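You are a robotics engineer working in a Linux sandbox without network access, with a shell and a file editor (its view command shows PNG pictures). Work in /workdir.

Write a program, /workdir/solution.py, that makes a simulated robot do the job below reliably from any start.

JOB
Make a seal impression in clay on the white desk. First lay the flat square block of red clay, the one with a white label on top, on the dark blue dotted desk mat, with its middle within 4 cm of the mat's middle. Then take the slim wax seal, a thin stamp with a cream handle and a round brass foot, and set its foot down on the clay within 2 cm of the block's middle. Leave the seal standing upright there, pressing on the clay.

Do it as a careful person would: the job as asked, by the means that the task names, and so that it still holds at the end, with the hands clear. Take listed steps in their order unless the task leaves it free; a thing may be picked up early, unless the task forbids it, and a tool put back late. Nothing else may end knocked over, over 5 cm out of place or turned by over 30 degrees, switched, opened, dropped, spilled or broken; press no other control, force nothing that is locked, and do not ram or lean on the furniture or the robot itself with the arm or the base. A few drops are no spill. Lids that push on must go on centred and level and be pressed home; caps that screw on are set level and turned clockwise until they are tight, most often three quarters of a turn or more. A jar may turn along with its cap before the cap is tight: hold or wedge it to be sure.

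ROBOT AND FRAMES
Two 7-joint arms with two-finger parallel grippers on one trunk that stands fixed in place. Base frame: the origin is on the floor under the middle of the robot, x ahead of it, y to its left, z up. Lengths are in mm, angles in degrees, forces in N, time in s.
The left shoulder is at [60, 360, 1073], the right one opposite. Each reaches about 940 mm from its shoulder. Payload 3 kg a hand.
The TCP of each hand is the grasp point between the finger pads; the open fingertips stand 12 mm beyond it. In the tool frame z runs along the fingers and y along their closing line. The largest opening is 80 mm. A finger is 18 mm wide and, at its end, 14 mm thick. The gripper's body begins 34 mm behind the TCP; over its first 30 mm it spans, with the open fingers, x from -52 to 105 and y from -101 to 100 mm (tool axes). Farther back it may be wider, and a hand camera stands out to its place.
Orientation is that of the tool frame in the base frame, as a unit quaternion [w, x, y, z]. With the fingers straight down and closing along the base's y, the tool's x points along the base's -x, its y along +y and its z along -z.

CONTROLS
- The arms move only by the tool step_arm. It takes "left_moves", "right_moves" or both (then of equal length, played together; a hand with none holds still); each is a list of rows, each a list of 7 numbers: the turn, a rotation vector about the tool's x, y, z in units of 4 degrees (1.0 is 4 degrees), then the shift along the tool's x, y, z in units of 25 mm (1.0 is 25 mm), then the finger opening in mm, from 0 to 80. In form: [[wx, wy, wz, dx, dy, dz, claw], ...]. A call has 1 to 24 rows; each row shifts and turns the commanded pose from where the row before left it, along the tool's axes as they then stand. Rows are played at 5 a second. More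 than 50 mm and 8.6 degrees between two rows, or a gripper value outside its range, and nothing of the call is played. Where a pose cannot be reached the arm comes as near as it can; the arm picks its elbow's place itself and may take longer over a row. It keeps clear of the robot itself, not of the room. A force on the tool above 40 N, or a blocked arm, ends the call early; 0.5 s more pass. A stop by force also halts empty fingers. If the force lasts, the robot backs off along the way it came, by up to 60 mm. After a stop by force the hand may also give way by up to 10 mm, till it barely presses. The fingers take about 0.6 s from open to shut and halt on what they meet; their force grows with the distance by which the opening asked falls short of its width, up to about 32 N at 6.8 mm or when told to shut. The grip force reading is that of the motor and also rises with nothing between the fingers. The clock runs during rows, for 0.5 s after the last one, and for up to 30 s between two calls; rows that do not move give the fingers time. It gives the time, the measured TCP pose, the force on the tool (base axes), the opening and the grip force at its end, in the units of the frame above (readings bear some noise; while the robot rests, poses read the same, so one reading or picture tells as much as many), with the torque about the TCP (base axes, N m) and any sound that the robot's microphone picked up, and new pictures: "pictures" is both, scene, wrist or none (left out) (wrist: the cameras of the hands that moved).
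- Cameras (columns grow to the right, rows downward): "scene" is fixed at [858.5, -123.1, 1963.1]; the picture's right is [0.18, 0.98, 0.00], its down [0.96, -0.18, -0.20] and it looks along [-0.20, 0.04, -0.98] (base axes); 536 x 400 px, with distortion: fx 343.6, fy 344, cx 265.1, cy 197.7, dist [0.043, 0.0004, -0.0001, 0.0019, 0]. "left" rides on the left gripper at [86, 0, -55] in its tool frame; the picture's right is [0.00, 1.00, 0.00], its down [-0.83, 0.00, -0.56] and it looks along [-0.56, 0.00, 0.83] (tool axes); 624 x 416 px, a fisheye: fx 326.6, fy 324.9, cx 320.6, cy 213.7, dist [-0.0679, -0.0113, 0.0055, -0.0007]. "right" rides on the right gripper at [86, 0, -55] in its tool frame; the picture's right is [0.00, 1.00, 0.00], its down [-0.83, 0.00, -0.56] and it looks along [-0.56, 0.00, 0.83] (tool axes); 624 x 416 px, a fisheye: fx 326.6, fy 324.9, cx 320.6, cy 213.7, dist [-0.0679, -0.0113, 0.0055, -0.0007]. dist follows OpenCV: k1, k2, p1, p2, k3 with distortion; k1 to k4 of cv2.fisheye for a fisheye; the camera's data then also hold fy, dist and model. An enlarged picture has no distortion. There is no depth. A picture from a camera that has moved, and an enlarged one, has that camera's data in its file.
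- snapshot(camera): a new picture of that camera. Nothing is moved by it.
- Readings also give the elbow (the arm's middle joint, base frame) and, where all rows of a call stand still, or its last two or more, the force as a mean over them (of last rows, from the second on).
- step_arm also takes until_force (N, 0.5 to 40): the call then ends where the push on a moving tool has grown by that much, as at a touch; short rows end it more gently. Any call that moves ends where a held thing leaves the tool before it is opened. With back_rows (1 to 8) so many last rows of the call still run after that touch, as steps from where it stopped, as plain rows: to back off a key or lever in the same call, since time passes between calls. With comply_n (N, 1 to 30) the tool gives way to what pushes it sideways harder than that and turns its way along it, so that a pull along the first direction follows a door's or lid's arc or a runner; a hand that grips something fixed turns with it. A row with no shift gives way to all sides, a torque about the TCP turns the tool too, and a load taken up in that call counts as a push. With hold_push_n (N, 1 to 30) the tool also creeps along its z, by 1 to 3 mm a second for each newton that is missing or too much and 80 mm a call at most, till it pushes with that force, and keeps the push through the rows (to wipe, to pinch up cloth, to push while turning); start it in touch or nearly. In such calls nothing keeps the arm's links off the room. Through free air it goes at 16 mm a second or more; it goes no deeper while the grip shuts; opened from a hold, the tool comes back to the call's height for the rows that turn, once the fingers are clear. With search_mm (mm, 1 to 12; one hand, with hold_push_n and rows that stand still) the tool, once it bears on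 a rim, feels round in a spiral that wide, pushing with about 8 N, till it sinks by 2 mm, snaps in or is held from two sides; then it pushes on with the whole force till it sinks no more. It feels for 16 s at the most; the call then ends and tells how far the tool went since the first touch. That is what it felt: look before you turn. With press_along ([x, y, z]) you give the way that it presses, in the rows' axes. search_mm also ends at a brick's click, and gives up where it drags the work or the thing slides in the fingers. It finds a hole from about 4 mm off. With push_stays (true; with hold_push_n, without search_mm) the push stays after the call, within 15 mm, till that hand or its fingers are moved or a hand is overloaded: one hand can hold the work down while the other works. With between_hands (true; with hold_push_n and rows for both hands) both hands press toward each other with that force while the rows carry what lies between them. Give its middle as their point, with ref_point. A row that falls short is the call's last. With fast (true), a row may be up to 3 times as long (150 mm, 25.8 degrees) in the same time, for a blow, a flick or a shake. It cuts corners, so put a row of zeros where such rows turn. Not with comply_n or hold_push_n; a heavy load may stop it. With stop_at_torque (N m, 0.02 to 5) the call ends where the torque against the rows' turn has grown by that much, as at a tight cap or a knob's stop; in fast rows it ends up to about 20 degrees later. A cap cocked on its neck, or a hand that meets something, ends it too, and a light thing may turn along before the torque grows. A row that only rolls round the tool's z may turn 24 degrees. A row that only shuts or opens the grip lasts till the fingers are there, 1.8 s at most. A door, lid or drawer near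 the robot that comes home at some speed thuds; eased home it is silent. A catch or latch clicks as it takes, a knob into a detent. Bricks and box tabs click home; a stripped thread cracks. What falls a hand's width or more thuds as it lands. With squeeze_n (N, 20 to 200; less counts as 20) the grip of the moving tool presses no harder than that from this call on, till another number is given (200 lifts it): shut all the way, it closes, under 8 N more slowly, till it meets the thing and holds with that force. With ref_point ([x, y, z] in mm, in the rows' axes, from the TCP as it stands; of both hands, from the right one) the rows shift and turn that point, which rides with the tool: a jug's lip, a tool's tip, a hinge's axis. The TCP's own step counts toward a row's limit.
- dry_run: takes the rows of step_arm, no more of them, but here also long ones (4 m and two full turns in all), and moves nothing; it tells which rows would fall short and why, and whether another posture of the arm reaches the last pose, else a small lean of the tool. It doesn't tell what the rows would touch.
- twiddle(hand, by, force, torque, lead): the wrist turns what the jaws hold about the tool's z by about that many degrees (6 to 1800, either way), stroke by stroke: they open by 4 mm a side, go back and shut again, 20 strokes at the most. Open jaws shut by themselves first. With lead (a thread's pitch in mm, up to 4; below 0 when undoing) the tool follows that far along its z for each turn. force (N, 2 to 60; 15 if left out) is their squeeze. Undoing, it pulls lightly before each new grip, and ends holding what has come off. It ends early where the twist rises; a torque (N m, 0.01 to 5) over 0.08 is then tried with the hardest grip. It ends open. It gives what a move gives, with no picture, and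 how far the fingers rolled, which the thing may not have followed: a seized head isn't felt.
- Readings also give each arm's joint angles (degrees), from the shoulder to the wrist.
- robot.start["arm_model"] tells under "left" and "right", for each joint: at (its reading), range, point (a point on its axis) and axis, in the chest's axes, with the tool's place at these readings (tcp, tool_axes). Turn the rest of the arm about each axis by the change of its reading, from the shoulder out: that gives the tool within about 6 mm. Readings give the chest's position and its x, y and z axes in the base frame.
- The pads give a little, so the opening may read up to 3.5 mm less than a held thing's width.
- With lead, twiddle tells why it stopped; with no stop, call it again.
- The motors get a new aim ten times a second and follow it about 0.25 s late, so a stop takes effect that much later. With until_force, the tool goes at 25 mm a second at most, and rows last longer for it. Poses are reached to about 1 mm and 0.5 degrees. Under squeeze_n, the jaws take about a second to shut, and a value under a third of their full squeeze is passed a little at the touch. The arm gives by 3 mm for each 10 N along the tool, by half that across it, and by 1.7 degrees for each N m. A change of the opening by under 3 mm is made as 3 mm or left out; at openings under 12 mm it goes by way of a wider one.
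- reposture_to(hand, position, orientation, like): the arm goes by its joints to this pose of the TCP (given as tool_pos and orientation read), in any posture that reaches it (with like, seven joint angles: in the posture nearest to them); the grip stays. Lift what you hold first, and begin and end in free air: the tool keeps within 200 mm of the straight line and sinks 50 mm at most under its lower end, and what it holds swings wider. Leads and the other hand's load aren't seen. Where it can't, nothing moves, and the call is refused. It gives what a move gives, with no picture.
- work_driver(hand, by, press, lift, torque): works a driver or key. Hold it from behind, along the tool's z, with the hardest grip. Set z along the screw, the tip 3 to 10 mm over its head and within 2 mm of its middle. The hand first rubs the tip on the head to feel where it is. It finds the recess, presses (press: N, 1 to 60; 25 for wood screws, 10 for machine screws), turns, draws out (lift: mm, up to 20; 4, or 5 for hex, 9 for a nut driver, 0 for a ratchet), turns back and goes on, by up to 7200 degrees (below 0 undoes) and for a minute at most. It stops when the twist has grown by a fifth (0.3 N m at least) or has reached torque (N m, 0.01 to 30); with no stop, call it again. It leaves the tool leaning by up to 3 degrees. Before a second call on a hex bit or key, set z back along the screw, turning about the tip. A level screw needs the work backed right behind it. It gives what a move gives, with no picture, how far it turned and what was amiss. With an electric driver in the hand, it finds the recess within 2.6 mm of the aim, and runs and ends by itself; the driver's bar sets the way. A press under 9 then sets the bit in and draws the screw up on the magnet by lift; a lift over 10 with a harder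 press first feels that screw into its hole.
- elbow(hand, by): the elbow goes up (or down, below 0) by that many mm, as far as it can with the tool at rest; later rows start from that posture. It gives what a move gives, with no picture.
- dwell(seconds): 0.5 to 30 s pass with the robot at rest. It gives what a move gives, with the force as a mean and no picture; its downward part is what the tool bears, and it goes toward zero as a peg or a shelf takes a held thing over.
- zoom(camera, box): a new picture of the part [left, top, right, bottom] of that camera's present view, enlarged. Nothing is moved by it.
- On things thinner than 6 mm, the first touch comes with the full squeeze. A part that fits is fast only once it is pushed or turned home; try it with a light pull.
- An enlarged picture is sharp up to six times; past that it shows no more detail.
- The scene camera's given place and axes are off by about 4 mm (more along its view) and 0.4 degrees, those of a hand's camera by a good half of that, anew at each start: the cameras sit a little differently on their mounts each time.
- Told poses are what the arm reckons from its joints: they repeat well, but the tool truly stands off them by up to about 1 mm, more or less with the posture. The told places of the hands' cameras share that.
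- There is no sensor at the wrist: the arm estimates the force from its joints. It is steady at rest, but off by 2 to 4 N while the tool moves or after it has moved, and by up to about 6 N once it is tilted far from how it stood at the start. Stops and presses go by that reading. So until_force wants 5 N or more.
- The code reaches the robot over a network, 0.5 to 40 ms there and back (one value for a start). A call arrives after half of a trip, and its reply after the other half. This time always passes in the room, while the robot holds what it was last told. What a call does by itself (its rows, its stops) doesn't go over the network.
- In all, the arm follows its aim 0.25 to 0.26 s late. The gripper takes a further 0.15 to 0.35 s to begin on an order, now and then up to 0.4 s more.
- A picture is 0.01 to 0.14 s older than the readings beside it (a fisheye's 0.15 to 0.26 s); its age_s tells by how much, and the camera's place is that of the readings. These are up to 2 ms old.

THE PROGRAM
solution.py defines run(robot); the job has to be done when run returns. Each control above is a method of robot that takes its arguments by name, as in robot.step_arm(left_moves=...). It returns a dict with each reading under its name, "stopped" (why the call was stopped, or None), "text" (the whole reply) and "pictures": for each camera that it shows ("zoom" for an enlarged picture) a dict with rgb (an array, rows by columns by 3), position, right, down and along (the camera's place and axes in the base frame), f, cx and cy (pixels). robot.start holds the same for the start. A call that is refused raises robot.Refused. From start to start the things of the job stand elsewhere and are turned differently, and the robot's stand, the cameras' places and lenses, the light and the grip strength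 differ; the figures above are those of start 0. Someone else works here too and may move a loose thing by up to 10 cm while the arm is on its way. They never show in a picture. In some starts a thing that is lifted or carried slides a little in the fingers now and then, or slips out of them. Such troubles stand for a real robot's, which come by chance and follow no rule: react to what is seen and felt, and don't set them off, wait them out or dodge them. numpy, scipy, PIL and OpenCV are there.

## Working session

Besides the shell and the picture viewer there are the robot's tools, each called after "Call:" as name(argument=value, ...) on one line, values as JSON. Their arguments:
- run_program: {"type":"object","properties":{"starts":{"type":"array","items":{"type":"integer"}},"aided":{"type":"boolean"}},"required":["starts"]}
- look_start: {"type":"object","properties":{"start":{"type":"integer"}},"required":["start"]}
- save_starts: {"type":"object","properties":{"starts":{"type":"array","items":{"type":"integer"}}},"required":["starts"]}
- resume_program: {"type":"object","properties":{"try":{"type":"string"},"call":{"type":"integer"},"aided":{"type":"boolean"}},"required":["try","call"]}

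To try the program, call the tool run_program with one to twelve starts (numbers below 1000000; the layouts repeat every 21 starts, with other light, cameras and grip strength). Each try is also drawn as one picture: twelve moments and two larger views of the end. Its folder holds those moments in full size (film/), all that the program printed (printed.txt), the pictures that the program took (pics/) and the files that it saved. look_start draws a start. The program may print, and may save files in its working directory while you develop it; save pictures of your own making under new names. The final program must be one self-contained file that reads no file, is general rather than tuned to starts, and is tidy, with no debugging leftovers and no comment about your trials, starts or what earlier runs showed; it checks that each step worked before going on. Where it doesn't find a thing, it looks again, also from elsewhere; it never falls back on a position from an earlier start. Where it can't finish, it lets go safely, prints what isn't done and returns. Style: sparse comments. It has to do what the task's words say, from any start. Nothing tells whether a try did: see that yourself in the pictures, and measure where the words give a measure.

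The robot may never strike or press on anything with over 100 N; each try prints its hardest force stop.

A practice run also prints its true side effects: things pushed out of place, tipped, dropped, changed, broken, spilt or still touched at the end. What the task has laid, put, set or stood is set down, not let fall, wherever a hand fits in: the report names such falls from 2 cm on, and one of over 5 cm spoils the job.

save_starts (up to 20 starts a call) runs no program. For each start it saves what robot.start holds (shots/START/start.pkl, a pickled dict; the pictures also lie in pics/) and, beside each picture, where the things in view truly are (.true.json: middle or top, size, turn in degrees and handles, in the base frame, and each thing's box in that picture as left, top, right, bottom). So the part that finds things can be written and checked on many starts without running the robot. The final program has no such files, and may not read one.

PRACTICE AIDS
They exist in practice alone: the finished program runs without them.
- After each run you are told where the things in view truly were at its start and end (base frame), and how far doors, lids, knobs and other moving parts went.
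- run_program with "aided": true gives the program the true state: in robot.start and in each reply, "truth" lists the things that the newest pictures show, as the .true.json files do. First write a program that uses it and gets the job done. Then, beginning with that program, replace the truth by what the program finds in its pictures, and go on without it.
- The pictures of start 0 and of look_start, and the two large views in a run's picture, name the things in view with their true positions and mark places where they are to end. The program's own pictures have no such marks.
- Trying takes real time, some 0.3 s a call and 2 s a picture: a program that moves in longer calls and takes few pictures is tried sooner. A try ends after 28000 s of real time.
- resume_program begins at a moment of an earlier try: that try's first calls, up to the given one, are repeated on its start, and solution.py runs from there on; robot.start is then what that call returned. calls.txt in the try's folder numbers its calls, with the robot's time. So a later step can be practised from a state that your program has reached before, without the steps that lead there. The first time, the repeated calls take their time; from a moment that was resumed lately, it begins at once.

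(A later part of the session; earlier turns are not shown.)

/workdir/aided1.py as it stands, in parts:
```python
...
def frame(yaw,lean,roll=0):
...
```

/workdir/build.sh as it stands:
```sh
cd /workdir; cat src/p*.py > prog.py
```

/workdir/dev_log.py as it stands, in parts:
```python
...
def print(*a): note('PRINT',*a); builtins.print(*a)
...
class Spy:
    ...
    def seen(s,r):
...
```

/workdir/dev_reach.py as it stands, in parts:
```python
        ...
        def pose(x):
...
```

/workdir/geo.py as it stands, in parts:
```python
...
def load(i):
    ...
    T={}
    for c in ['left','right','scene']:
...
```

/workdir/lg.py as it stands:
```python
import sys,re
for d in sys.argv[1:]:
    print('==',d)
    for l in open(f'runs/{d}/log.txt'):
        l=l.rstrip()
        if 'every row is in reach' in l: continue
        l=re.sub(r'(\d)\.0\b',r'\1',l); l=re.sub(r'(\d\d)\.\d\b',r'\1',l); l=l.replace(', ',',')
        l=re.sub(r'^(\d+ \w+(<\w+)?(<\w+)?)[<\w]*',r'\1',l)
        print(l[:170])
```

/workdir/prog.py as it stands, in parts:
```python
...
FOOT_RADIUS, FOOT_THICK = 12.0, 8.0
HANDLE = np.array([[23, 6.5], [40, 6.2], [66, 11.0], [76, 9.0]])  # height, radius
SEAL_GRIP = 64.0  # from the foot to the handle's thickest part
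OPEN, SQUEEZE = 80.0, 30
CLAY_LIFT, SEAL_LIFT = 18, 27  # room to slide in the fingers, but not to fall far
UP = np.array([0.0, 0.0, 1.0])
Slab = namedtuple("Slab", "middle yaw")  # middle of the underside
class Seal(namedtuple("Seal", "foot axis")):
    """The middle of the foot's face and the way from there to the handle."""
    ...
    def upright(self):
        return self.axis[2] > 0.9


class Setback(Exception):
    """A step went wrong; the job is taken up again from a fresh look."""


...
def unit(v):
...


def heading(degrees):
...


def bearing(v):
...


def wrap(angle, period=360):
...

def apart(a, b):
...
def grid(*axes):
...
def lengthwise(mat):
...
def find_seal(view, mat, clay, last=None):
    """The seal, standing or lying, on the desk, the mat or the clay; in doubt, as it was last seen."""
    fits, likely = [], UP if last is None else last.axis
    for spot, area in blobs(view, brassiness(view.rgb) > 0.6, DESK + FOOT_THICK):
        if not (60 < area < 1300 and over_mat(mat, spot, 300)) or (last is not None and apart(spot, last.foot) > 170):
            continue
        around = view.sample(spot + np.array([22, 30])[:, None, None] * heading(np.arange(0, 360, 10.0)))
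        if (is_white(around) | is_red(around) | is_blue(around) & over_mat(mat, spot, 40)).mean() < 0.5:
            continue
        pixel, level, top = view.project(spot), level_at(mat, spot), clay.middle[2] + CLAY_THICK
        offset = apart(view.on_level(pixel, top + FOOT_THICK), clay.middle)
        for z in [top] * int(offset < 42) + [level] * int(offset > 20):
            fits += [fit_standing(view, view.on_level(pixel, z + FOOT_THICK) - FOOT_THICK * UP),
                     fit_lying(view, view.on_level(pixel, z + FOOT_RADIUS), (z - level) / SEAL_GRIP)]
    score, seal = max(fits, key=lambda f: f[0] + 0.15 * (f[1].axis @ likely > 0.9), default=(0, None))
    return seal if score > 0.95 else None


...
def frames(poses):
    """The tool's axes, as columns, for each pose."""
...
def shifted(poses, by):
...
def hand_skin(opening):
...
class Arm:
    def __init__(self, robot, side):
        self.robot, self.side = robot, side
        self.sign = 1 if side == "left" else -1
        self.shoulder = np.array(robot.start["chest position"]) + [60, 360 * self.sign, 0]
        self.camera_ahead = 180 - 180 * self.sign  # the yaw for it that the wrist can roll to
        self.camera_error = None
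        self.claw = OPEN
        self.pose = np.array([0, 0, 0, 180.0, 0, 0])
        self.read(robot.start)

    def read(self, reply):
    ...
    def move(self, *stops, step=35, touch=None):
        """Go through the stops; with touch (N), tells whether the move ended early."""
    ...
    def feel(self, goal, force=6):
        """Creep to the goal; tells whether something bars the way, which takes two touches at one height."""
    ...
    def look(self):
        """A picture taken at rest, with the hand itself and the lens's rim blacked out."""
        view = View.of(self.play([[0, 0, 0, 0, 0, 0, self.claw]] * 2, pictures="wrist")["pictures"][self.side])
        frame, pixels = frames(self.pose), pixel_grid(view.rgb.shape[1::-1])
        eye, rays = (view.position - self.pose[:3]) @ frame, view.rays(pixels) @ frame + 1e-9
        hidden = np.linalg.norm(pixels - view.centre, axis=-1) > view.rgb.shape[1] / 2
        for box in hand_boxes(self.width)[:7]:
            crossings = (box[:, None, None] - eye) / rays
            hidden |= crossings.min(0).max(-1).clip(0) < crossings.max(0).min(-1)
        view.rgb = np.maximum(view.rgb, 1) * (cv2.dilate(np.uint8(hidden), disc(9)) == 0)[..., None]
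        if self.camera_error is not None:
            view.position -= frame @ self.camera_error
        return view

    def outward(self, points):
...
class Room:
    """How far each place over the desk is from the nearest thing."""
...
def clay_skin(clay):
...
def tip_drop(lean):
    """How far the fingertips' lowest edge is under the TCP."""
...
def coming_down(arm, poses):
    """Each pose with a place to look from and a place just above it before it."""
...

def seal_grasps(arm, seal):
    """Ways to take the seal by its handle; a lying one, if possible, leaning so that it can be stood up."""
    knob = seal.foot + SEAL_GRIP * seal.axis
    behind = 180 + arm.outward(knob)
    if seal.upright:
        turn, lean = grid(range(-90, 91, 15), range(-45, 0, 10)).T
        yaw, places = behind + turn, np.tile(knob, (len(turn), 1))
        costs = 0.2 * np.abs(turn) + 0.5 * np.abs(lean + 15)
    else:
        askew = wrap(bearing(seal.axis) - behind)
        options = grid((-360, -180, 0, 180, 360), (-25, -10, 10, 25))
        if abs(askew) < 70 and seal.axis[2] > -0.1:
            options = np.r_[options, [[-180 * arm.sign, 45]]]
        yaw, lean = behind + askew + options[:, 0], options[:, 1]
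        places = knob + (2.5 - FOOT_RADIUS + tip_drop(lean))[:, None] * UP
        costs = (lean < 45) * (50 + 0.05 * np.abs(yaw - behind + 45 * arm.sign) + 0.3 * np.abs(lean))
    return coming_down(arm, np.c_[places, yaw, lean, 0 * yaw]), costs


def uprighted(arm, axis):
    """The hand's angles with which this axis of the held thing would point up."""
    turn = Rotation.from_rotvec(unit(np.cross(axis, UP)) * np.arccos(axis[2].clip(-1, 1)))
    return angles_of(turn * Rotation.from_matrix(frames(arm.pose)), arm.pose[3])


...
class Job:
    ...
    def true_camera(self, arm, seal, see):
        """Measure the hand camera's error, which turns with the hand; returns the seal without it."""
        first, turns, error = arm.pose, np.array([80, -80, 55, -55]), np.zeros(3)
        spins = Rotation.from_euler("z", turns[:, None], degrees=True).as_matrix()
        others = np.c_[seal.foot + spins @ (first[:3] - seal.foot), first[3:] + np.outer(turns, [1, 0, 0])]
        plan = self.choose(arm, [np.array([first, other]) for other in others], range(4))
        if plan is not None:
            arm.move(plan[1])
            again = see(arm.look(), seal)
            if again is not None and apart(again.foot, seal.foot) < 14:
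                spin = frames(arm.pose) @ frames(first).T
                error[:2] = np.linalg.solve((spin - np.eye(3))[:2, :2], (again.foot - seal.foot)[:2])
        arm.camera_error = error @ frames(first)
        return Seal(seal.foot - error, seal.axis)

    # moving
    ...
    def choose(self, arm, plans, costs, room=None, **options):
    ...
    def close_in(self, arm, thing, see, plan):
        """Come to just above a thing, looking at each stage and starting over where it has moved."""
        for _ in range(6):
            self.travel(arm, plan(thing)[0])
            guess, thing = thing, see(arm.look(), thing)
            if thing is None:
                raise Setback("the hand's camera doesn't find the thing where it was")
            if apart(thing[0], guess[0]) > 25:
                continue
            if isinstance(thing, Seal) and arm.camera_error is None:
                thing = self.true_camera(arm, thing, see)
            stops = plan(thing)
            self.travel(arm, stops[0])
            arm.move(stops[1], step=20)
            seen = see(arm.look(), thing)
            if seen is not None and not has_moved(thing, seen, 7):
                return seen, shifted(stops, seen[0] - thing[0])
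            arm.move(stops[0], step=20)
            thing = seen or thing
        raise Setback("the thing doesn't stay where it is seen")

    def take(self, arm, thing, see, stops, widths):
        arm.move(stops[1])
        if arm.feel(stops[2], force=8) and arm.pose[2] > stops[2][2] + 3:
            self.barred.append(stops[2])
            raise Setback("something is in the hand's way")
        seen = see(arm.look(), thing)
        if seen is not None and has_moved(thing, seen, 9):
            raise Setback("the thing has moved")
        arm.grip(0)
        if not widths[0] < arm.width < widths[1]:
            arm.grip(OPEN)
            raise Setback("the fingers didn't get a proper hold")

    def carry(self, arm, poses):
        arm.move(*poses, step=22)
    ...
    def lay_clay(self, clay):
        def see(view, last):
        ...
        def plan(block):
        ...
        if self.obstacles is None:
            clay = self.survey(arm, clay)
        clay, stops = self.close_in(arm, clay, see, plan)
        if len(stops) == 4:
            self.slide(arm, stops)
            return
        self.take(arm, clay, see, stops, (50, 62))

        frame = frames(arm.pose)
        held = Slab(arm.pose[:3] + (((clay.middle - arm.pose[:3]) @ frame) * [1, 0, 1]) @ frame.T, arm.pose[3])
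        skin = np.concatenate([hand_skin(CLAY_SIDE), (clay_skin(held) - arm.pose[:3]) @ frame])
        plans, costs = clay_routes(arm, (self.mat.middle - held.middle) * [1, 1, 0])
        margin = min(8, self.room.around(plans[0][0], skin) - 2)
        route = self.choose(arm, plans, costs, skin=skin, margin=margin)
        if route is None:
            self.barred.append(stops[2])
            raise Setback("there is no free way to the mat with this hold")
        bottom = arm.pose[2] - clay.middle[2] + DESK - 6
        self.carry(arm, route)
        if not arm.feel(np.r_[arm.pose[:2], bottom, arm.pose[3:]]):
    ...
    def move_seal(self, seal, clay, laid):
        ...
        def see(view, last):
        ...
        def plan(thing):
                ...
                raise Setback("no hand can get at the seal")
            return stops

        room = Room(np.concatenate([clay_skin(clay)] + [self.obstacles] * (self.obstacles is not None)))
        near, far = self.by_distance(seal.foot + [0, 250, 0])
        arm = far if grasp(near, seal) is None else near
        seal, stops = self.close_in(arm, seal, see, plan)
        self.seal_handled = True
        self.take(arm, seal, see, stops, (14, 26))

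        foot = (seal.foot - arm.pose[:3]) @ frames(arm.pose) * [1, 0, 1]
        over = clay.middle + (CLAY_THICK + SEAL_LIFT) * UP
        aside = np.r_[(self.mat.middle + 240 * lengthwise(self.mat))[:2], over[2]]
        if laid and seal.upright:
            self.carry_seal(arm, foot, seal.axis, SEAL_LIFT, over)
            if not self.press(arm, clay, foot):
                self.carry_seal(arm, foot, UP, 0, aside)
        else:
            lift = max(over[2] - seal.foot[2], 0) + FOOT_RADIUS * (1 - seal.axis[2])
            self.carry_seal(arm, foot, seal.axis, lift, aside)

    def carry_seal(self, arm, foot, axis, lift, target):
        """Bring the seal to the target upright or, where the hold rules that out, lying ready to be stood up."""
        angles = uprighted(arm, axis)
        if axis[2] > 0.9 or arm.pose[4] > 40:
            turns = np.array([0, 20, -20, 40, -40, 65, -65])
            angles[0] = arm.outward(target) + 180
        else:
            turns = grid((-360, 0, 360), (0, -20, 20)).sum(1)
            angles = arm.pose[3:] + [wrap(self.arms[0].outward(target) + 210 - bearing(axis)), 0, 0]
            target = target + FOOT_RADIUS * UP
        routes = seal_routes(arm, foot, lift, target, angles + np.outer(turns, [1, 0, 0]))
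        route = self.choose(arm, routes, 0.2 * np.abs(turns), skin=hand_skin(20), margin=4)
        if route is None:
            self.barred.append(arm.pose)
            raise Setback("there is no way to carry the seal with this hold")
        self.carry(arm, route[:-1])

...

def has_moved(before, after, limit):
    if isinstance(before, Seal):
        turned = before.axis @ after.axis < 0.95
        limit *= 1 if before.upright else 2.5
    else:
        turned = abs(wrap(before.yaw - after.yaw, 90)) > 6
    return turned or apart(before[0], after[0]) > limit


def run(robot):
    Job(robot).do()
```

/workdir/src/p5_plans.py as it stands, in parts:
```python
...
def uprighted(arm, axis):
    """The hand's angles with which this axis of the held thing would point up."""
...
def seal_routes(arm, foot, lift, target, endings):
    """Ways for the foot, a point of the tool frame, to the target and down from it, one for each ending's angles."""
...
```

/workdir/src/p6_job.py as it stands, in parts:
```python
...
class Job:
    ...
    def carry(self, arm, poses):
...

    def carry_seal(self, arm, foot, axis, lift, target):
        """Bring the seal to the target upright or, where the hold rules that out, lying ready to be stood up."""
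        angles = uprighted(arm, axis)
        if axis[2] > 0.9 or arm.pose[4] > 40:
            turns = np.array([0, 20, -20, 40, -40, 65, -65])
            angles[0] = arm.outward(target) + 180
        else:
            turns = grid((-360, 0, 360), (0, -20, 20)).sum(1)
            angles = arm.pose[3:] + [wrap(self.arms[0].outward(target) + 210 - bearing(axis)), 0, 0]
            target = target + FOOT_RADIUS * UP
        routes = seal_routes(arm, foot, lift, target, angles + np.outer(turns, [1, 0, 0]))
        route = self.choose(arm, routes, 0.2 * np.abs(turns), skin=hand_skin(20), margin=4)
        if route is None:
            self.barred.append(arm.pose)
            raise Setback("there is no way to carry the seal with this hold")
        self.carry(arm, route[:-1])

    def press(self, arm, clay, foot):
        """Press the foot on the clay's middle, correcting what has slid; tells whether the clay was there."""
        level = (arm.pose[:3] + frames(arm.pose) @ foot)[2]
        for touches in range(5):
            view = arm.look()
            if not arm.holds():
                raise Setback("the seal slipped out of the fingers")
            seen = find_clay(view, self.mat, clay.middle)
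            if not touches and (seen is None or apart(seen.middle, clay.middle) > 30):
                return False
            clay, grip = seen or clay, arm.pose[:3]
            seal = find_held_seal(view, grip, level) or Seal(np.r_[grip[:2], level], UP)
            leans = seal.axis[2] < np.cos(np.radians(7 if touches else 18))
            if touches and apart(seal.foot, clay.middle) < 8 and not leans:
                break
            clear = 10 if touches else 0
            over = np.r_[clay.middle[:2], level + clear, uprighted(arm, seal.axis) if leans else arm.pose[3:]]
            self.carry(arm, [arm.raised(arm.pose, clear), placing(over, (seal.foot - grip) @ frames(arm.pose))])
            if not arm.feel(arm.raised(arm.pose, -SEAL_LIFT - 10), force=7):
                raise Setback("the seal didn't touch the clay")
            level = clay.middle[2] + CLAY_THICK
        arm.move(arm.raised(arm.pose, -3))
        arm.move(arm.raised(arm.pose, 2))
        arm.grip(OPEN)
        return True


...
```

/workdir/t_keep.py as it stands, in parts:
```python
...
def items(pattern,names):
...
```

```bash
cd /workdir && cat t_cover.py | head -40; python - <<'E'
import re
def sub(f,a,b):
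    s=open(f).read(); assert s.count(a)==1,(f,a,s.count(a)); open(f,'w').write(s.replace(a,b))
sub('src/p1_head.py',"SEAL_GRIP = 64.0  # from the foot to the handle's thickest part\n","KNOB, WAIST = 64.0, 36.0  # from the foot to the handle's thickest and thinnest part\n")
sub('src/p1_head.py','''        return self.axis[2] > 0.9
''','''        return self.axis[2] > 0.9

    @property
    def knob(self):
        return self.foot + KNOB * self.axis
''')
sub('src/p2_vision.py','/ SEAL_GRIP)]','/ KNOB)]')
sub('src/p2_vision.py','''    score, seal = max(fits, key=lambda f: f[0] + 0.15 * (f[1].axis @ likely > 0.9), default=(0, None))
    return seal if score > 0.95 else None
''','''    score, best = max(fits, key=lambda f: f[0], default=(0, None))
    if score < 0.88:
        return None

    def bonus(seal):
        """Seen aslant, a standing seal has much the outline of one that lies pointing away."""
        sight = unit(best.knob - view.position)
        alike = np.linalg.norm(np.cross(seal.knob - view.position, sight)) < 22
        return (seal.axis @ likely > 0.9) * (0.5 if alike else 0.15)

    return max(fits, key=lambda f: f[0] + bonus(f[1]))[1]
''')
sub('src/p3_arm.py','self.camera_error = None','self.camera_error = np.zeros(3)')
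sub('src/p3_arm.py','''        if self.camera_error is not None:
            view.position -= frame @ self.camera_error
''','''        view.position -= frame @ self.camera_error
''')
s=open('src/p5_plans.py').read(); a=s.index('def seal_grasps'); b=s.index('def uprighted')
s=s[:a]+'''def seal_grasps(arm, seal):
    """Ways to take the seal: by the knob where it stands or can be stood up, else by the waist."""
    behind = 180 + arm.outward(seal.knob)
    if seal.upright:
        turn, lean = grid(range(-90, 91, 15), range(-45, 0, 10)).T
        poses = np.c_[np.tile(seal.knob, (len(turn), 1)), behind + turn, lean, 0 * turn]
        return coming_down(arm, poses), 0.2 * np.abs(turn) + 0.5 * np.abs(lean + 15)
    pointing = wrap(bearing(seal.axis) - behind)
    options = grid([WAIST], range(-360, 361, 180), range(-50, 51, 25), (-25, -10, 10, 25, 35))
    if abs(pointing) < 70 and seal.axis[2] > -0.1:
        options = np.r_[options, [[KNOB, -180 * arm.sign, 0, 45]]]
    height, turn, askew, lean = options.T
    yaw = behind + pointing + turn + askew
    places = seal.foot + height[:, None] * seal.axis + (2.5 - FOOT_RADIUS + tip_drop(lean))[:, None] * UP
    costs = 50 + 0.05 * np.abs(yaw - behind + 45 * arm.sign) + 0.3 * np.abs(lean) + 0.5 * np.abs(askew)
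    return coming_down(arm, np.c_[places, yaw, lean, 0 * yaw]), costs * (height == WAIST)


'''+s[b:]
open('src/p5_plans.py','w').write(s)
sub('src/p6_job.py','''        """Measure the hand camera's error, which turns with the hand; returns the seal without it."""
        first, turns, error = arm.pose, np.array([80, -80, 55, -55]), np.zeros(3)
''','''        """Look at the seal from another side, which also shows the camera's error as that turns with the hand."""
        first, turns, error = arm.pose, np.array([80, -80, 55, -55]), np.zeros(3)
''')
sub('src/p6_job.py','''        if plan is not None:
            arm.move(plan[1])
            again = see(arm.look(), seal)
            if again is not None and apart(again.foot, seal.foot) < 14:
                spin = frames(arm.pose) @ frames(first).T
                error[:2] = np.linalg.solve((spin - np.eye(3))[:2, :2], (again.foot - seal.foot)[:2])
        arm.camera_error = error @ frames(first)
        return Seal(seal.foot - error, seal.axis)
''','''        if plan is None:
            return seal
        arm.move(plan[1])
        again = see(arm.look(), seal) or seal
        if not (seal.upright and again.upright and apart(again.foot, seal.foot) < 14):
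            return again
        spin = frames(arm.pose) @ frames(first).T
        error[:2] = np.linalg.solve((spin - np.eye(3))[:2, :2], (again.foot - seal.foot)[:2])
        arm.camera_error += error @ frames(first)
        return Seal(seal.foot - error, UP)
''')
sub('src/p6_job.py','if isinstance(thing, Seal) and arm.camera_error is None:','if isinstance(thing, Seal) and thing.upright:')
sub('src/p6_job.py','(14, 26))','(8, 26))')
sub('src/p6_job.py','''        foot = (seal.foot - arm.pose[:3]) @ frames(arm.pose) * [1, 0, 1]
''','''        frame = frames(arm.pose)
        foot = (seal.foot - arm.pose[:3]) @ frame * [1, 0, 1]
        axis = frame @ unit(seal.axis @ frame * [1, 0, 1])  # the fingers turn it into line
''')
sub('src/p6_job.py','self.carry_seal(arm, foot, seal.axis, SEAL_LIFT, over)','self.carry_seal(arm, foot, axis, SEAL_LIFT, over)')
sub('src/p6_job.py','''FOOT_RADIUS * (1 - seal.axis[2])
            self.carry_seal(arm, foot, seal.axis, lift, aside)''','''FOOT_RADIUS * (1 - axis[2])
            self.carry_seal(arm, foot, axis, lift, aside)''')
sub('src/p6_job.py','''            turns = grid((-360, 0, 360), (0, -20, 20)).sum(1)
''','''            turns = np.arange(-360, 361, 20)
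''')
sub('src/p6_job.py','0.2 * np.abs(turns), skin','0.2 * np.abs(wrap(turns)), skin')
sub('src/p6_job.py',"first, turns, error = arm.pose, np.array([80, -80, 55, -55]), np.zeros(3)","first, turns = arm.pose, np.array([80, -80, 55, -55])")
sub('src/p6_job.py',"error[:2] = np.linalg.solve((spin - np.eye(3))[:2, :2], (again.foot - seal.foot)[:2])","error = np.r_[np.linalg.solve((spin - np.eye(3))[:2, :2], (again.foot - seal.foot)[:2]), 0]")
sub('src/p6_job.py',"if not (seal.upright and again.upright and apart(again.foot, seal.foot) < 14):","if not again.upright or apart(again.foot, seal.foot) > 14:")
E
sh build.sh; grep -n SEAL_GRIP prog.py
```

```text
import pickle,sys,numpy as np,prog as P
from prog import *
from geo import load
from multiprocessing import Pool
clouds=[]
import glob
for f in sorted(glob.glob('runs/02[2-9]*/keep.pkl')+glob.glob('runs/01[5-8]*/keep.pkl')):
    K,ob,mat=pickle.load(open(f,'rb'))
    if ob is not None: clouds.append((f,ob,mat))
class R:
    def __init__(s,st): s.start=st
def one(i):
    st,T=load(i); rng=np.random.default_rng(i); m=np.array(T['dotted desk mat']['centre']); c=np.array(T['clay block']['centre'])
    f,ob,mat=clouds[i%len(clouds)]; ob=ob+(m-mat[0])*[1,1,0]
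    job=Job(R(st)); job.mat=Slab(np.r_[m[:2],750.],0.); job.room=Room(ob); arm=job.arms[1]; arm.reaches=lambda s:True
    out=[]
    while len(out)<14:
        d=rng.uniform(50,100)*heading(rng.uniform(0,360)); p=np.r_[c[:2],750.]+d; clay=Slab(p,wrap(T['clay block']['yaw'],90.))
        sk=clay_skin(clay); rel=sk-m
        if (np.hypot(rel[:,0]-344,rel[:,1]+485)<66).any() or ((rel[:,0]<146)&(rel[:,1]<-292)).any() or ((rel[:,0]>208)&(rel[:,1]>-79)).any() or (np.hypot(rel[:,0]-300,rel[:,1]+640)<70).any(): continue
        p[2]=level_at(job.mat,p); seq=''
        for _ in range(4):
            try: s=job.plan_for_clay(arm,clay)
            except Setback: seq+='X'; break
            if len(s)==3:
                keep=arm.pose; arm.pose=s[2]; frame=frames(arm.pose); held=Slab(clay.middle,arm.pose[3])
                skin = np.concatenate([hand_skin(CLAY_SIDE), (clay_skin(held) - arm.pose[:3]) @ frame])
                plans,costs=clay_routes(arm,(job.mat.middle-held.middle)*[1,1,0]); margin = min(8, job.room.around(plans[0][0], skin) - 2)
                r=job.choose(arm,plans,costs,skin=skin,margin=margin); z=arm.pose[2]; arm.pose=keep
                seq+='g'+('X' if r is None else str(round(r[0][2]-z))); break
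            seq+='s'; clay=Slab(clay.middle+(s[3]-s[2])[:3],clay.yaw)
        out.append((i,(p-m)[:2].round().tolist(),round(apart(p,arm.shoulder)),round(clay.yaw),seq))
    return out
if __name__=='__main__':
    res=sum(Pool(4).map(one,range(21)),[])
    from collections import Counter; print(Counter(r[-1] for r in res))
    for r in res:
        if r[-1][-1]=='X': print(r)
```

```bash
cd /workdir && python - <<'E'
def sub(f,a,b):
    s=open(f).read(); assert s.count(a)==1,(f,a,s.count(a)); open(f,'w').write(s.replace(a,b))
sub('src/p6_job.py','if isinstance(thing, Seal) and thing.upright:','if isinstance(thing, Seal):')
sub('src/p6_job.py',"if not again.upright or apart(again.foot, seal.foot) > 14:","if not (seal.upright and again.upright) or apart(again.foot, seal.foot) > 14:")
E
sh build.sh
cat > t_lie.py <<'E'
import sys,numpy as np,prog as P
from prog import *
from geo import load
from multiprocessing import Pool
class R:
    def __init__(s,st): s.start=st
st,T=load(1); m=np.array(T['dotted desk mat']['centre'])
def one(a):
    r,ang,d=a
    job=Job(R(st)); job.mat=Slab(np.r_[m[:2],750.],0.); arm=job.arms[0]; arm.reaches=lambda s:True
    mid=np.r_[(arm.shoulder+r*heading(np.float64(ang)))[:2],762]; ax=heading(np.float64(d+ang)); seal=Seal(mid-40*ax,ax)
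    clay=Slab(job.mat.middle+3*UP,0.); room=Room(clay_skin(clay)); seq=''
    s=job.choose(arm,*seal_grasps(arm,seal),room=room,margin=3)
    if s is None: return ' X '
    arm.pose=s[2]; frame=frames(arm.pose); foot=(seal.foot-arm.pose[:3])@frame*[1,0,1]; axis=frame@unit(seal.axis@frame*[1,0,1])
    aside=np.r_[(job.mat.middle+240*lengthwise(job.mat))[:2],753+16+27]; got=[]
    job.carry=lambda arm,route: got.append(route[-1])
    try: job.carry_seal(arm,foot,axis,46,aside)
    except Setback: return ' R '
    if arm.pose[4]>40: return ' U '
    ax2=frames(got[0])@(axis@frame); off=wrap(bearing(ax2)-180-arm.outward(aside))
    return '%3d'%round(off/10)
if __name__=='__main__':
    print(m)
    for ang in(-8,):
      for r in(470,550,650,750,800,830,860,890,920):
        print(ang,r,' '.join(Pool(4).map(one,[(r,ang,d) for d in range(0,360,15)])))
E
time python t_lie.py
```

```text
[683. -75. 751.]
-8 470   3   3   3   3   3   3   3   3   3   3   3  U   U   U   U   U   U    3   3   3   3   3   3   3
-8 550   3   3   3   3   3   3   3   3   3   3   3  U   U   U   U   U   U    3   3   3   3   3   3   3
-8 650   3   3   3   3   3   3   3   3   3   3   3  U   U   U   U   U   U    3   3   3   3   3   3   3
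-8 750   3   3   3   3   3   3   3   3   3   3   3  U   U   U   U   U   U    3   3   3   3   3   3   3
-8 800   3   3   3   3   3   3   3   3   3   3   3  R   R   R   R   U   U    3   3   3   3   3   3   3
-8 830   3   3   9  11  -9  -9  -9   3   3   3   3  R   R   R   R   R   R    3   3   9   7   7   7   3
-8 860   9   9  11  -9  -9  11  -9   3   3   3   3  R   R   R   R   R    3   3   3   9   9   9   9   9
-8 890  X   X   X   X   X   X   X   X   X   X   X   R   R   R   R   X   X   X   X   X   X   X   X   X 
-8 920  X   X   X   X   X   X   X   X   X   X   X   X   X   X   X   X   X   X   X   X   X   X   X   X 
real	0m24.456s
user	0m39.658s
sys	0m7.007s
```

```bash
cd /workdir && cat > t_cls.py <<'E'
import prog as P, numpy as np, sys, collections
from t_keep import items
C=collections.Counter()
for run,k,name,v,args,r,T in items(sys.argv[1],('find_seal',)):
    if len(args)<2 or 'wax seal' not in T: continue
    s=T['wax seal']; c=np.array(s['centre'],float)
    mat,clay=P.Slab(*args[0]),P.Slab(*args[1]); up=s['tilt']<20
    last=P.Seal(*args[2]) if len(args)>2 and args[2] is not None else None
    if last is not None and last.upright!=up and up: last=P.Seal(c-[0,0,40],P.UP)
    f=P.find_seal(v,mat,clay,last)
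    kind='hand' if v.fisheye else 'zoom'
    if f is None: C[kind,'none',r is None]+=1; continue
    e=np.linalg.norm(f.foot+40*f.axis-c); ok=f.upright==up and e<22
    C[kind,'up' if up else 'lie',ok]+=1
    if not ok or r is None: print(run,k,kind,'tilt',s['tilt'],c,f.foot.round(),f.axis.round(1),round(e),'last',last and last.axis.round(1),'was',r and r[1].round(1))
print(sorted(C.items()))
E
time python t_cls.py 'runs/0[12]*'
```

```text
018_start5 79 hand tilt 90 [599.  17. 765.] [631. -46. 765.] [-1.  -0.3  0. ] 74 last [-0.3  0.9  0. ] was None
018_start9 51 hand tilt 103 [ 670. -153.  773.] [ 630. -138.  782.] [ 0.9 -0.3 -0.2] 4 last [ 0.9 -0.3 -0.2] was None
022_start5 32 hand tilt 103 [608. -82. 773.] [ 637. -117.  782.] [-0.6  0.8 -0.2] 8 last [-0.6  0.8 -0.2] was None
029_start1003 23 hand tilt 0 [641. 261. 790.] [636. 269. 762.] [ 1.  -0.1  0. ] 44 last [0. 0. 1.] was [ 1.  -0.1  0. ]
029_start1006 33 hand tilt 0 [614. 333. 790.] [608. 341. 762.] [ 1.  -0.1  0. ] 45 last [0. 0. 1.] was [ 1.  -0.1  0. ]
[(('hand', 'lie', np.False_), 1), (('hand', 'lie', np.True_), 112), (('hand', 'none', True), 23), (('hand', 'up', np.False_), 2), (('hand', 'up', np.True_), 274), (('zoom', 'lie', np.True_), 61), (('zoom', 'none', True), 96), (('zoom', 'up', np.True_), 111)]
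real	2m1.174s
user	1m51.105s
sys	0m9.945s
```

```bash
cd /workdir && python - <<'E'
def sub(f,a,b):
    s=open(f).read(); assert s.count(a)==1,(f,a,s.count(a)); open(f,'w').write(s.replace(a,b))
sub('src/p2_vision.py','''    score, best = max(fits, key=lambda f: f[0], default=(0, None))
    if score < 0.88:
''','''    score, best = max(fits, key=lambda f: f[0], default=(0, None))
    if best is None or score < (0.85 if best.axis @ likely > 0.9 else 0.95):
''')
sub('src/p5_plans.py','(-25, -10, 10, 25, 35))','(-25, -10, 10, 25, 35, 45))')
sub('src/p5_plans.py','0.3 * np.abs(lean) + 0.5 * np.abs(askew)','0.015 * lean ** 2 + 0.5 * np.abs(askew)')
s=open('src/p6_job.py').read(); a=s.index('    def carry_seal'); b=s.index('    def press')
s=s[:a]+'''    def carry_seal(self, arm, foot, axis, lift, target):
        """Bring the seal to the target upright or, where the hold rules that out, lying ready to be stood up."""
        endings, costs = [], []
        if axis[2] > 0.9 or np.linalg.norm(foot) > KNOB - 12:
            for turn in (0, 20, -20, 40, -40, 65, -65):
                endings.append(np.r_[arm.outward(target) + 180 + turn, uprighted(arm, axis)[1:]])
                costs.append(0.2 * abs(turn))
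        if axis[2] <= 0.9:
            ready = wrap(self.arms[0].outward(target) + 210 - bearing(axis))
            for turn in range(-360, 361, 20):
                endings.append(arm.pose[3:] + [ready + turn, 0, 0])
                costs.append(100 + 0.2 * abs(wrap(turn)))
        route = self.choose(arm, seal_routes(arm, foot, lift, target, endings), costs, skin=hand_skin(20), margin=4)
        if route is None:
            self.barred.append(arm.pose)
            raise Setback("there is no way to carry the seal with this hold")
        self.carry(arm, route[:-1])

'''+s[b:]
open('src/p6_job.py','w').write(s)
sub('t_lie.py',"if arm.pose[4]>40: return ' U '","if (frames(got[0])@(axis@frame))[2]>0.9: return ' U '")
sub('t_lie.py',"(470,550,650,750,800,830,860,890,920)","(470,650,780,800,830,860,880,895,910)")
sub('t_lie.py',"for ang in(-8,)","for ang in(-8,-25)")
E
sh build.sh; time python t_lie.py
```

```text
[683. -75. 751.]
-8 470   3   3   3   3   3   3   3   3   3   3   3  U   U   U   U   U   U    3   3   3   3   3   3   3
-8 650   3   3   3   3   3   3   3   3   3   3   3  U   U   U   U   U   U    3   3   3   3   3   3   3
-8 780   3   3   3   3   3   3   3   3   3   3   3  U   U   U   U   U   U    3   3   3   3   3   3   3
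-8 800   3   3   3   3   3   3   3   3   3   3   3   3   3   3   3  U   U    3   3   3   3   3   3   3
-8 830   3   3   9  11  -9  -9  -9   3   3   3   3   3   3   3   3   3   3   3   3   9   7   7   7   3
-8 860   9   9  11  -9  -9  11  -9   3   3   3   3   3   3   3   3   3   3   3   3   9   9   9   9   9
-8 880  -9  -9  -9  -9  17  -9  X    3   3   3   3   3   3   3   3   3   3   3  X   -9  -9  -9  -9  -9
-8 895  -9  -9  X   X   X   X   X   X   X   X   X    3   3   3   3  X   X   X   X   X   X   X   X   -9
-8 910  X   X   X   X   X   X   X   X   X   X   X    3   3   3  X   X   X   X   X   X   X   X   X   X 
-25 470   3   3   3   3   3   3   3   3   3   3   3  U   U   U   U   U   U    3   3   3   3   3   3   3
-25 650   3   3   3   3   3   3   3   3   3   3   3  U   U   U   U   U   U    3   3   3   3   3   3   3
-25 780   3   3   3   3   3   3   3   3   3   3   3  U    3   3   3   3  U    3   3   3   3   3   3   3
-25 800   3   3   3   3   3   3   3   3   3   3   3   3   3   3   3   3   3   3   3   3   3   3   3   3
-25 830   3   3   7  15  15  15  15   3   3   3   3   3   3   3   3   3   3   3   3  11  11   3   3   3
-25 860   9   9  15  15  15   9  17   3   3   3   3   3   3   3   3   3   3   3   3   9   9   9  11   9
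-25 880  15  15  15  15  15  17  X    3   3   3   3   3   3   3   3   3   3   3  X   17  17  15  15  15
-25 895  15  15  X   X   X   X   X   X   X   X   X    3   3   3   3  X   X   X   X   X   X   X   X   15
-25 910  X   X   X   X   X   X   X   X   X   X   X    3   3   3  X   X   X   X   X   X   X   X   X   X 
real	0m54.343s
user	1m26.880s
sys	0m15.577s
```

```bash
cd /workdir && cat prog.py dev_log.py > solution.py; cat runs/028_start1009/printed.txt | head -5; grep -n snapshot runs/028_start1009/calls.txt | head -8
```

```text
Setback: the thing slipped out of the fingers
Setback: the thing slipped out of the fingers
Setback: no hand can get at the seal
Setback: no hand can get at the seal
Setback: no hand can get at the seal
3:3 4.3 s snapshot
37:37 58.8 s snapshot
55:55 86.3 s snapshot
79:79 119.0 s snapshot
82:82 120.0 s snapshot
85:85 121.1 s snapshot
88:88 122.2 s snapshot
91:91 123.0 s snapshot
```

Call:
resume_program(try="028_start1009", call=78, aided=true)

```text
start 1009: the program ran to its end; ended at 659 s after 385 calls; force stops 0; side effects: waxseal tipped; picture: runs/030_start1009/film.png
truly, at the start (base frame, mm): clay block middle [917.0, -340.0, 758.0], turned 90.0 degrees; dotted desk mat middle [683.0, -75.0, 751.0], turned 180.0 degrees; wax seal middle [816.0, 348.0, 790.0], turned -174.0 degrees; note pad middle [670.0, -460.0, 774.0], turned 171.0 degrees; order pad middle [690.0, -468.0, 766.0], turned -176.0 degrees; spiral sketchbook middle [685.0, -470.0, 756.0], turned 177.0 degrees
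truly, at the end (base frame, mm): clay block middle [685.0, -74.0, 761.0], turned 88.0 degrees; dotted desk mat middle [683.0, -75.0, 751.0], turned 180.0 degrees; wax seal middle [877.0, 252.0, 762.0], turned -159.0 degrees; note pad middle [670.0, -460.0, 774.0], turned 171.0 degrees; order pad middle [690.0, -468.0, 766.0], turned -176.0 degrees; spiral sketchbook middle [685.0, -470.0, 756.0], turned 177.0 degrees; spiral diary middle [680.0, -700.0, 775.0], turned 176.0 degrees; fineliner middle [689.0, -705.0, 791.0], turned -177.0 degrees; pen case lid middle [690.0, -719.0, 805.0], turned to -0.0 degrees (shut 0.0, open 110.0)
truly, parts that move: pen case lid turns from 0 (shut) to 110 (open) degrees: -0 at the start, -0 to -0 on the way, -0 at the end; stapler arm turns from 0 (shut) to 6 (open) degrees: -0 at the start, -0 to -0 on the way, -0 at the end; desk lamp power button slides from 0 (shut) to 2 (open) mm: -0 at the start, -0 to -0 on the way, -0 at the end; clip case lid turns from 0 (shut) to 110 (open) degrees: -0 at the start, -0 to -0 on the way, -0 at the end
Setback: the thing slipped out of the fingers
Setback: the thing has moved
Setback: the thing has moved
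Setback: the thing has moved
Setback: the thing has moved
Setback: the thing has moved
Setback: the thing has moved
Setback: the thing has moved
Setback: the thing has moved
Setback: the thing has moved
Setback: the thing has moved
Setback: the thing has moved
Setback: the thing has moved
Setback: the thing has moved
Setback: the thing has moved
Setback: the thing has moved
Setback: the thing has moved
Setback: the thing has moved
Setback: the thing has moved
Setback: the thing has moved
Not done: the seal is not on the clay
```

```bash
cd /workdir && python lg.py 030_start1009 | sed -n '1,95p'
```

```text
== 030_start1009
1 locate_mat snapshot clay[685,-74,761]y88.0t0 wax [875,259,762]y175.0t90
    find_mat [[680,-68,750],-0.3] 0.3
    find_clay [[681,-66,753],-3.1] 0.1
2 views<search zoom clay[685,-74,761]y88.0t0 wax [875,259,762]y175.0t90
    find_clay [[681,-66,753],-3.2] 0
    find_seal None 0
3 views<search zoom clay[685,-74,761]y88.0t0 wax [875,259,762]y175.0t90
    find_clay [[682,-66,753],-2.8] 0.1
    find_seal [[881,307,762],[-0.1,-1,0]] 0.2
    choose 150 ([877,271,767,108,-25,0],[877,271,767,108,-25,0],286) 0.7
    choose 150 ([877,271,767,108,-25,0],[877,271,767,108,-25,0],286) 0.2
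6 move<travel<close_in 123 l [823,278,867] [108,-25,-0.3] F [1.6,-1,0.6] w 80  clay[685,-74,761]y88.0t0 wax [875,259,762]y175.0t90
7 look<close_in<move_seal 124 l [823,278,868] [108,-25,-0.3] F [1.8,-1.2,0.8] w 80  clay[685,-74,761]y88.0t0 wax [875,259,762]y175.0t90
    find_seal [[880,297,762],[-0.1,-1,0]] 0.2
    choose 4 ([889,237,868,188,-25,-0.3],[889,237,868,188,-25,-0.3],99) 0.7
9 move<true_camera<close_in 128 l [890,236,869] [188,-24,-0.4] F [0.3,-1,1.3] w 80  clay[685,-74,761]y88.0t0 wax [875,259,762]y175.0t90
10 look<true_camera<close_in 129 l [890,236,868] [188,-24,-0.4] F [0.6,-1.3,1.4] w 80  clay[685,-74,761]y88.0t0 wax [875,259,762]y175.0t90
    find_seal [[879,302,762],[-0.1,-1,0]] 0.2
    choose 150 ([876,266,767,109,-25,0],[876,266,767,109,-25,0],279) 0.7
12 move<travel<close_in 132 l [821,272,866] [109,-24,0.1] F [0.8,-1.1,1.1] w 80  clay[685,-74,761]y88.0t0 wax [875,259,762]y175.0t90
13 move<close_in<move_seal 134 l [865,266,806] [109,-25,-0.1] F [1.7,-0.7,-0.5] w 80  clay[685,-74,761]y88.0t0 wax [875,259,762]y175.0t90
14 look<close_in<move_seal 135 l [865,267,806] [109,-25,-0.2] F [1.8,-0.5,-0.2] w 80  clay[685,-74,761]y88.0t0 wax [875,259,762]y175.0t90
    find_seal [[880,296,762],[-0.1,-1,0]] 0.2
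15 move<take<move_seal 136 l [867,261,805] [109,-24,0.3] F [0.9,0.6,-0.6] w 80  clay[685,-74,761]y88.0t0 wax [875,259,762]y175.0t90
16 move<feel<take 138 l [876,260,766] [109,-25,0] F [0.7,-1.8,1.6] w 80  clay[685,-74,761]y88.0t0 wax [875,259,762]y175.0t90
17 look<take<move_seal 139 l [876,260,767] [109,-25,0] F [1,-2,1.7] w 80  clay[685,-74,761]y88.0t0 wax [875,259,762]y175.0t90
    find_seal None 0
18 grip<take<move_seal 142 l [876,260,766] [109,-25,-0.1] F [1.3,-1.7,1.8] w 12  clay[685,-74,761]y88.0t0 wax [878,259,763]y-161.0t90
    choose 37 ([860,252,812,97,-25,-0.1],[662,145,757,53,-25,-0.1],99) 0.2
20 move<carry<carry_seal 143 l [866,254,813] [101,-25,-0.4] F [2.6,-0.1,-0.2] w 0 stopped in row 5 (left hand): the held thing left the tool; the comman clay[685,-74,761]
21 grip<move<carry 144 l [866,255,813] [101,-25,-0.4] F [2.4,-0.1,0] w 12  clay[685,-74,761]y88.0t0 wax [877,252,762]y-159.0t90
PRINT Setback: the thing slipped out of the fingers
22 move<withdraw 146 l [866,255,855] [101,-25,-0.4] F [1.3,-0.7,-0.4] w 12  clay[685,-74,761]y88.0t0 wax [877,252,762]y-159.0t90
23 grip<withdraw 147 l [866,255,855] [101,-25,-0.4] F [1.5,-0.8,-0.3] w 80  clay[685,-74,761]y88.0t0 wax [877,252,762]y-159.0t90
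24 move<travel<withdraw 151 l [460,380,990] [101,-0.2,0.3] F [1.3,-0.7,0.6] w 80  clay[685,-74,761]y88.0t0 wax [877,252,762]y-159.0t90
25 locate_mat snapshot clay[685,-74,761]y88.0t0 wax [877,252,762]y-159.0t90
    find_mat [[681,-68,750],-0.3] 0.2
    find_clay [[681,-66,753],-3.2] 0.1
26 views<search zoom clay[685,-74,761]y88.0t0 wax [877,252,762]y-159.0t90
    find_clay [[681,-66,753],-3.2] 0.1
    find_seal None 0
27 views<search zoom clay[685,-74,761]y88.0t0 wax [877,252,762]y-159.0t90
    find_clay [[682,-66,753],-2.9] 0.1
    find_seal [[863,297,762],[0.4,-0.9,0]] 0.2
    choose 150 ([876,264,767,111,-25,0],[876,264,767,111,-25,0],275) 0.8
    choose 150 ([876,264,767,111,-25,0],[876,264,767,111,-25,0],275) 0.2
30 move<travel<close_in 156 l [821,270,867] [111,-24,-0.1] F [0.5,-1.1,0.2] w 80  clay[685,-74,761]y88.0t0 wax [877,252,762]y-159.0t90
31 look<close_in<move_seal 157 l [821,270,867] [111,-24,-0.3] F [0.5,-1.2,0.2] w 80  clay[685,-74,761]y88.0t0 wax [877,252,762]y-159.0t90
    find_seal [[864,287,762],[0.3,-0.9,0]] 0.2
    choose 4 ([874,241,867,191,-24,-0.3],[874,241,867,191,-24,-0.3],99) 0.7
33 move<true_camera<close_in 160 l [875,241,867] [191,-24,-0.6] F [1.2,-1,0.4] w 80  clay[685,-74,761]y88.0t0 wax [877,252,762]y-159.0t90
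34 look<true_camera<close_in 161 l [875,241,867] [190,-24,-0.7] F [1.3,-0.8,0.9] w 80  clay[685,-74,761]y88.0t0 wax [877,252,762]y-159.0t90
    find_seal [[860,292,762],[0.4,-0.9,0]] 0.2
    choose 150 ([873,259,767,112,-25,0],[873,259,767,112,-25,0],269) 0.6
36 move<travel<close_in 165 l [818,267,866] [112,-25,0] F [1.7,-1.6,0.1] w 80  clay[685,-74,761]y88.0t0 wax [877,252,762]y-159.0t90
37 move<close_in<move_seal 166 l [863,260,806] [112,-24,0] F [0.5,-1.1,2.3] w 80  clay[685,-74,761]y88.0t0 wax [877,252,762]y-159.0t90
38 look<close_in<move_seal 167 l [863,260,805] [112,-24,-0.1] F [0.8,-1.4,2.2] w 80  clay[685,-74,761]y88.0t0 wax [877,252,762]y-159.0t90
    find_seal [[863,286,762],[0.4,-0.9,0]] 0.2
39 move<take<move_seal 169 l [868,255,804] [112,-24,-0.1] F [2,-0.9,1.4] w 80  clay[685,-74,761]y88.0t0 wax [877,252,762]y-159.0t90
40 move<feel<take 171 l [878,252,767] [112,-25,0.2] F [2.9,-1.7,2.3] w 80  clay[685,-74,761]y88.0t0 wax [877,252,762]y-159.0t90
41 look<take<move_seal 172 l [877,252,766] [112,-25,0.2] F [2.7,-1.8,2.1] w 80  clay[685,-74,761]y88.0t0 wax [877,252,762]y-159.0t90
    find_seal [[860,286,762],[0.8,-0.6,0]] 0.2
PRINT Setback: the thing has moved
42 move<withdraw 173 l [878,252,809] [112,-25,0.2] F [1.4,0.6,0] w 80  clay[685,-74,761]y88.0t0 wax [877,252,762]y-159.0t90
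43 move<travel<withdraw 178 l [460,380,990] [112,-0,0] F [1.2,-0.2,0.8] w 80  clay[685,-74,761]y88.0t0 wax [877,252,762]y-159.0t90
44 locate_mat snapshot clay[685,-74,761]y88.0t0 wax [877,252,762]y-159.0t90
    find_mat [[681,-68,750],-0.3] 0.2
    find_clay [[681,-66,753],-3.1] 0.1
45 views<search zoom clay[685,-74,761]y88.0t0 wax [877,252,762]y-159.0t90
    find_clay [[681,-66,753],-3.3] 0
    find_seal None 0
46 views<search zoom clay[685,-74,761]y88.0t0 wax [877,252,762]y-159.0t90
    find_clay [[682,-66,753],-2.9] 0.1
    find_seal [[862,297,762],[0.4,-0.9,0]] 0.2
    choose 150 ([876,264,767,111,-25,0],[876,264,767,111,-25,0],275) 0.7
    choose 150 ([876,264,767,111,-25,0],[876,264,767,111,-25,0],275) 0.1
49 move<travel<close_in 182 l [822,271,866] [111,-24,-0] F [2,-0.5,1.1] w 80  clay[685,-74,761]y88.0t0 wax [877,252,762]y-159.0t90
50 look<close_in<move_seal 183 l [822,271,867] [111,-24,-0] F [2.4,-0.6,1.1] w 80  clay[685,-74,761]y88.0t0 wax [877,252,762]y-159.0t90
    find_seal [[864,288,762],[0.3,-0.9,0]] 0.2
    choose 4 ([873,243,867,191,-24,-0],[873,243,867,191,-24,-0],99) 0.6
52 move<true_camera<close_in 187 l [872,242,867] [192,-24,0.1] F [0.6,-1,0.9] w 80  clay[685,-74,761]y88.0t0 wax [877,252,762]y-159.0t90
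53 look<true_camera<close_in 188 l [872,243,867] [191,-25,0.1] F [0.9,-0.9,1.1] w 80  clay[685,-74,761]y88.0t0 wax [877,252,762]y-159.0t90
    find_seal [[860,293,762],[0.4,-0.9,0]] 0.2
    choose 150 ([873,259,767,110,-25,0],[873,259,767,110,-25,0],271) 0.7
55 move<travel<close_in 191 l [819,266,866] [110,-24,-0.1] F [3.2,-2,1.6] w 80  clay[685,-74,761]y88.0t0 wax [877,252,762]y-159.0t90
56 move<close_in<move_seal 193 l [863,260,805] [110,-24,0] F [0.9,0.3,0.6] w 80  clay[685,-74,761]y88.0t0 wax [877,252,762]y-159.0t90
57 look<close_in<move_seal 194 l [863,260,804] [110,-25,0.3] F [0.3,0.2,0.9] w 80  clay[685,-74,761]y88.0t0 wax [877,252,762]y-159.0t90
    find_seal [[864,287,762],[0.4,-0.9,0]] 0.3
58 move<take<move_seal 195 l [866,254,805] [110,-24,-0.1] F [0,-0.6,0.9] w 80  clay[685,-74,761]y88.0t0 wax [877,252,762]y-159.0t90
59 move<feel<take 198 l [877,254,766] [110,-24,-0.1] F [1.5,-2.4,2.3] w 80  clay[685,-74,761]y88.0t0 wax [877,252,762]y-159.0t90
60 look<take<move_seal 199 l [877,254,767] [110,-24,-0.1] F [1.5,-2,2.4] w 80  clay[685,-74,761]y88.0t0 wax [877,252,762]y-159.0t90
    find_seal [[860,286,762],[0.8,-0.6,0]] 0.2
PRINT Setback: the thing has moved
61 move<withdraw 200 l [877,254,808] [110,-24,-0.1] F [2,-2.9,0.6] w 80  clay[685,-74,761]y88.0t0 wax [877,252,762]y-159.0t90
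```

```bash
cd /workdir && python - <<'E'
def sub(f,a,b):
    s=open(f).read(); assert s.count(a)==1,(f,a,s.count(a)); open(f,'w').write(s.replace(a,b))
J='src/p6_job.py'
sub(J,'''            if seen is not None and not has_moved(thing, seen, 7):
                return seen, shifted(stops, seen[0] - thing[0])
''','''            if seen is not None and not has_moved(thing, seen, 7) and not has_turned(thing, seen):
                return seen, shifted(stops, seen[0] - thing[0])
            self.barred.append(stops[2])
''')
sub(J,'''        arm.move(stops[1])
        if arm.feel(stops[2], force=8) and arm.pose[2] > stops[2][2] + 3:
            self.barred.append(stops[2])
''','''        """Come down and grip; the way stays barred if that fails."""
        self.barred.append(stops[2])
        arm.move(stops[1])
        if arm.feel(stops[2], force=8) and arm.pose[2] > stops[2][2] + 3:
''')
sub(J,'''            raise Setback("the fingers didn't get a proper hold")
''','''            raise Setback("the fingers didn't get a proper hold")
        self.barred.pop()
''')
s=open(J).read(); a=s.index('def has_moved'); b=s.index('def run(')
s=s[:a]+'''def has_moved(before, after, limit):
    lying = isinstance(before, Seal) and not before.upright
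    return apart(before[0], after[0]) > limit * (2.5 if lying else 1)


def has_turned(before, after):
    if isinstance(before, Seal):
        return before.axis @ after.axis < 0.95
    return abs(wrap(before.yaw - after.yaw, 90)) > 6


'''+s[b:]
open(J,'w').write(s)
E
sh build.sh; cat prog.py dev_log.py > solution.py
```

```text
(no output)
```

Call:
resume_program(try="028_start1009", call=78, aided=true)

```text
start 1009: the program ran to its end; ended at 306 s after 132 calls; force stops 0; side effects: none; picture: runs/031_start1009/film.png
truly, at the start (base frame, mm): clay block middle [917.0, -340.0, 758.0], turned 90.0 degrees; dotted desk mat middle [683.0, -75.0, 751.0], turned 180.0 degrees; wax seal middle [816.0, 348.0, 790.0], turned -174.0 degrees; note pad middle [670.0, -460.0, 774.0], turned 171.0 degrees; order pad middle [690.0, -468.0, 766.0], turned -176.0 degrees; spiral sketchbook middle [685.0, -470.0, 756.0], turned 177.0 degrees
truly, at the end (base frame, mm): clay block middle [685.0, -74.0, 761.0], turned 88.0 degrees; dotted desk mat middle [683.0, -75.0, 751.0], turned 180.0 degrees; wax seal middle [684.0, -75.0, 809.0], turned -89.0 degrees; note pad middle [670.0, -460.0, 774.0], turned 171.0 degrees; order pad middle [690.0, -468.0, 766.0], turned -176.0 degrees; spiral sketchbook middle [685.0, -470.0, 756.0], turned 177.0 degrees; spiral diary middle [680.0, -700.0, 775.0], turned 176.0 degrees; fineliner middle [689.0, -705.0, 791.0], turned -177.0 degrees; pen case lid middle [690.0, -719.0, 805.0], turned to -0.0 degrees (shut 0.0, open 110.0)
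truly, parts that move: pen case lid turns from 0 (shut) to 110 (open) degrees: -0 at the start, -0 to -0 on the way, -0 at the end; clip case lid turns from 0 (shut) to 110 (open) degrees: -0 at the start, -0 to -0 on the way, -0 at the end; stapler arm turns from 0 (shut) to 6 (open) degrees: -0 at the start, -0 to -0 on the way, -0 at the end
Setback: the thing slipped out of the fingers
Done: the seal stands on the clay.
```

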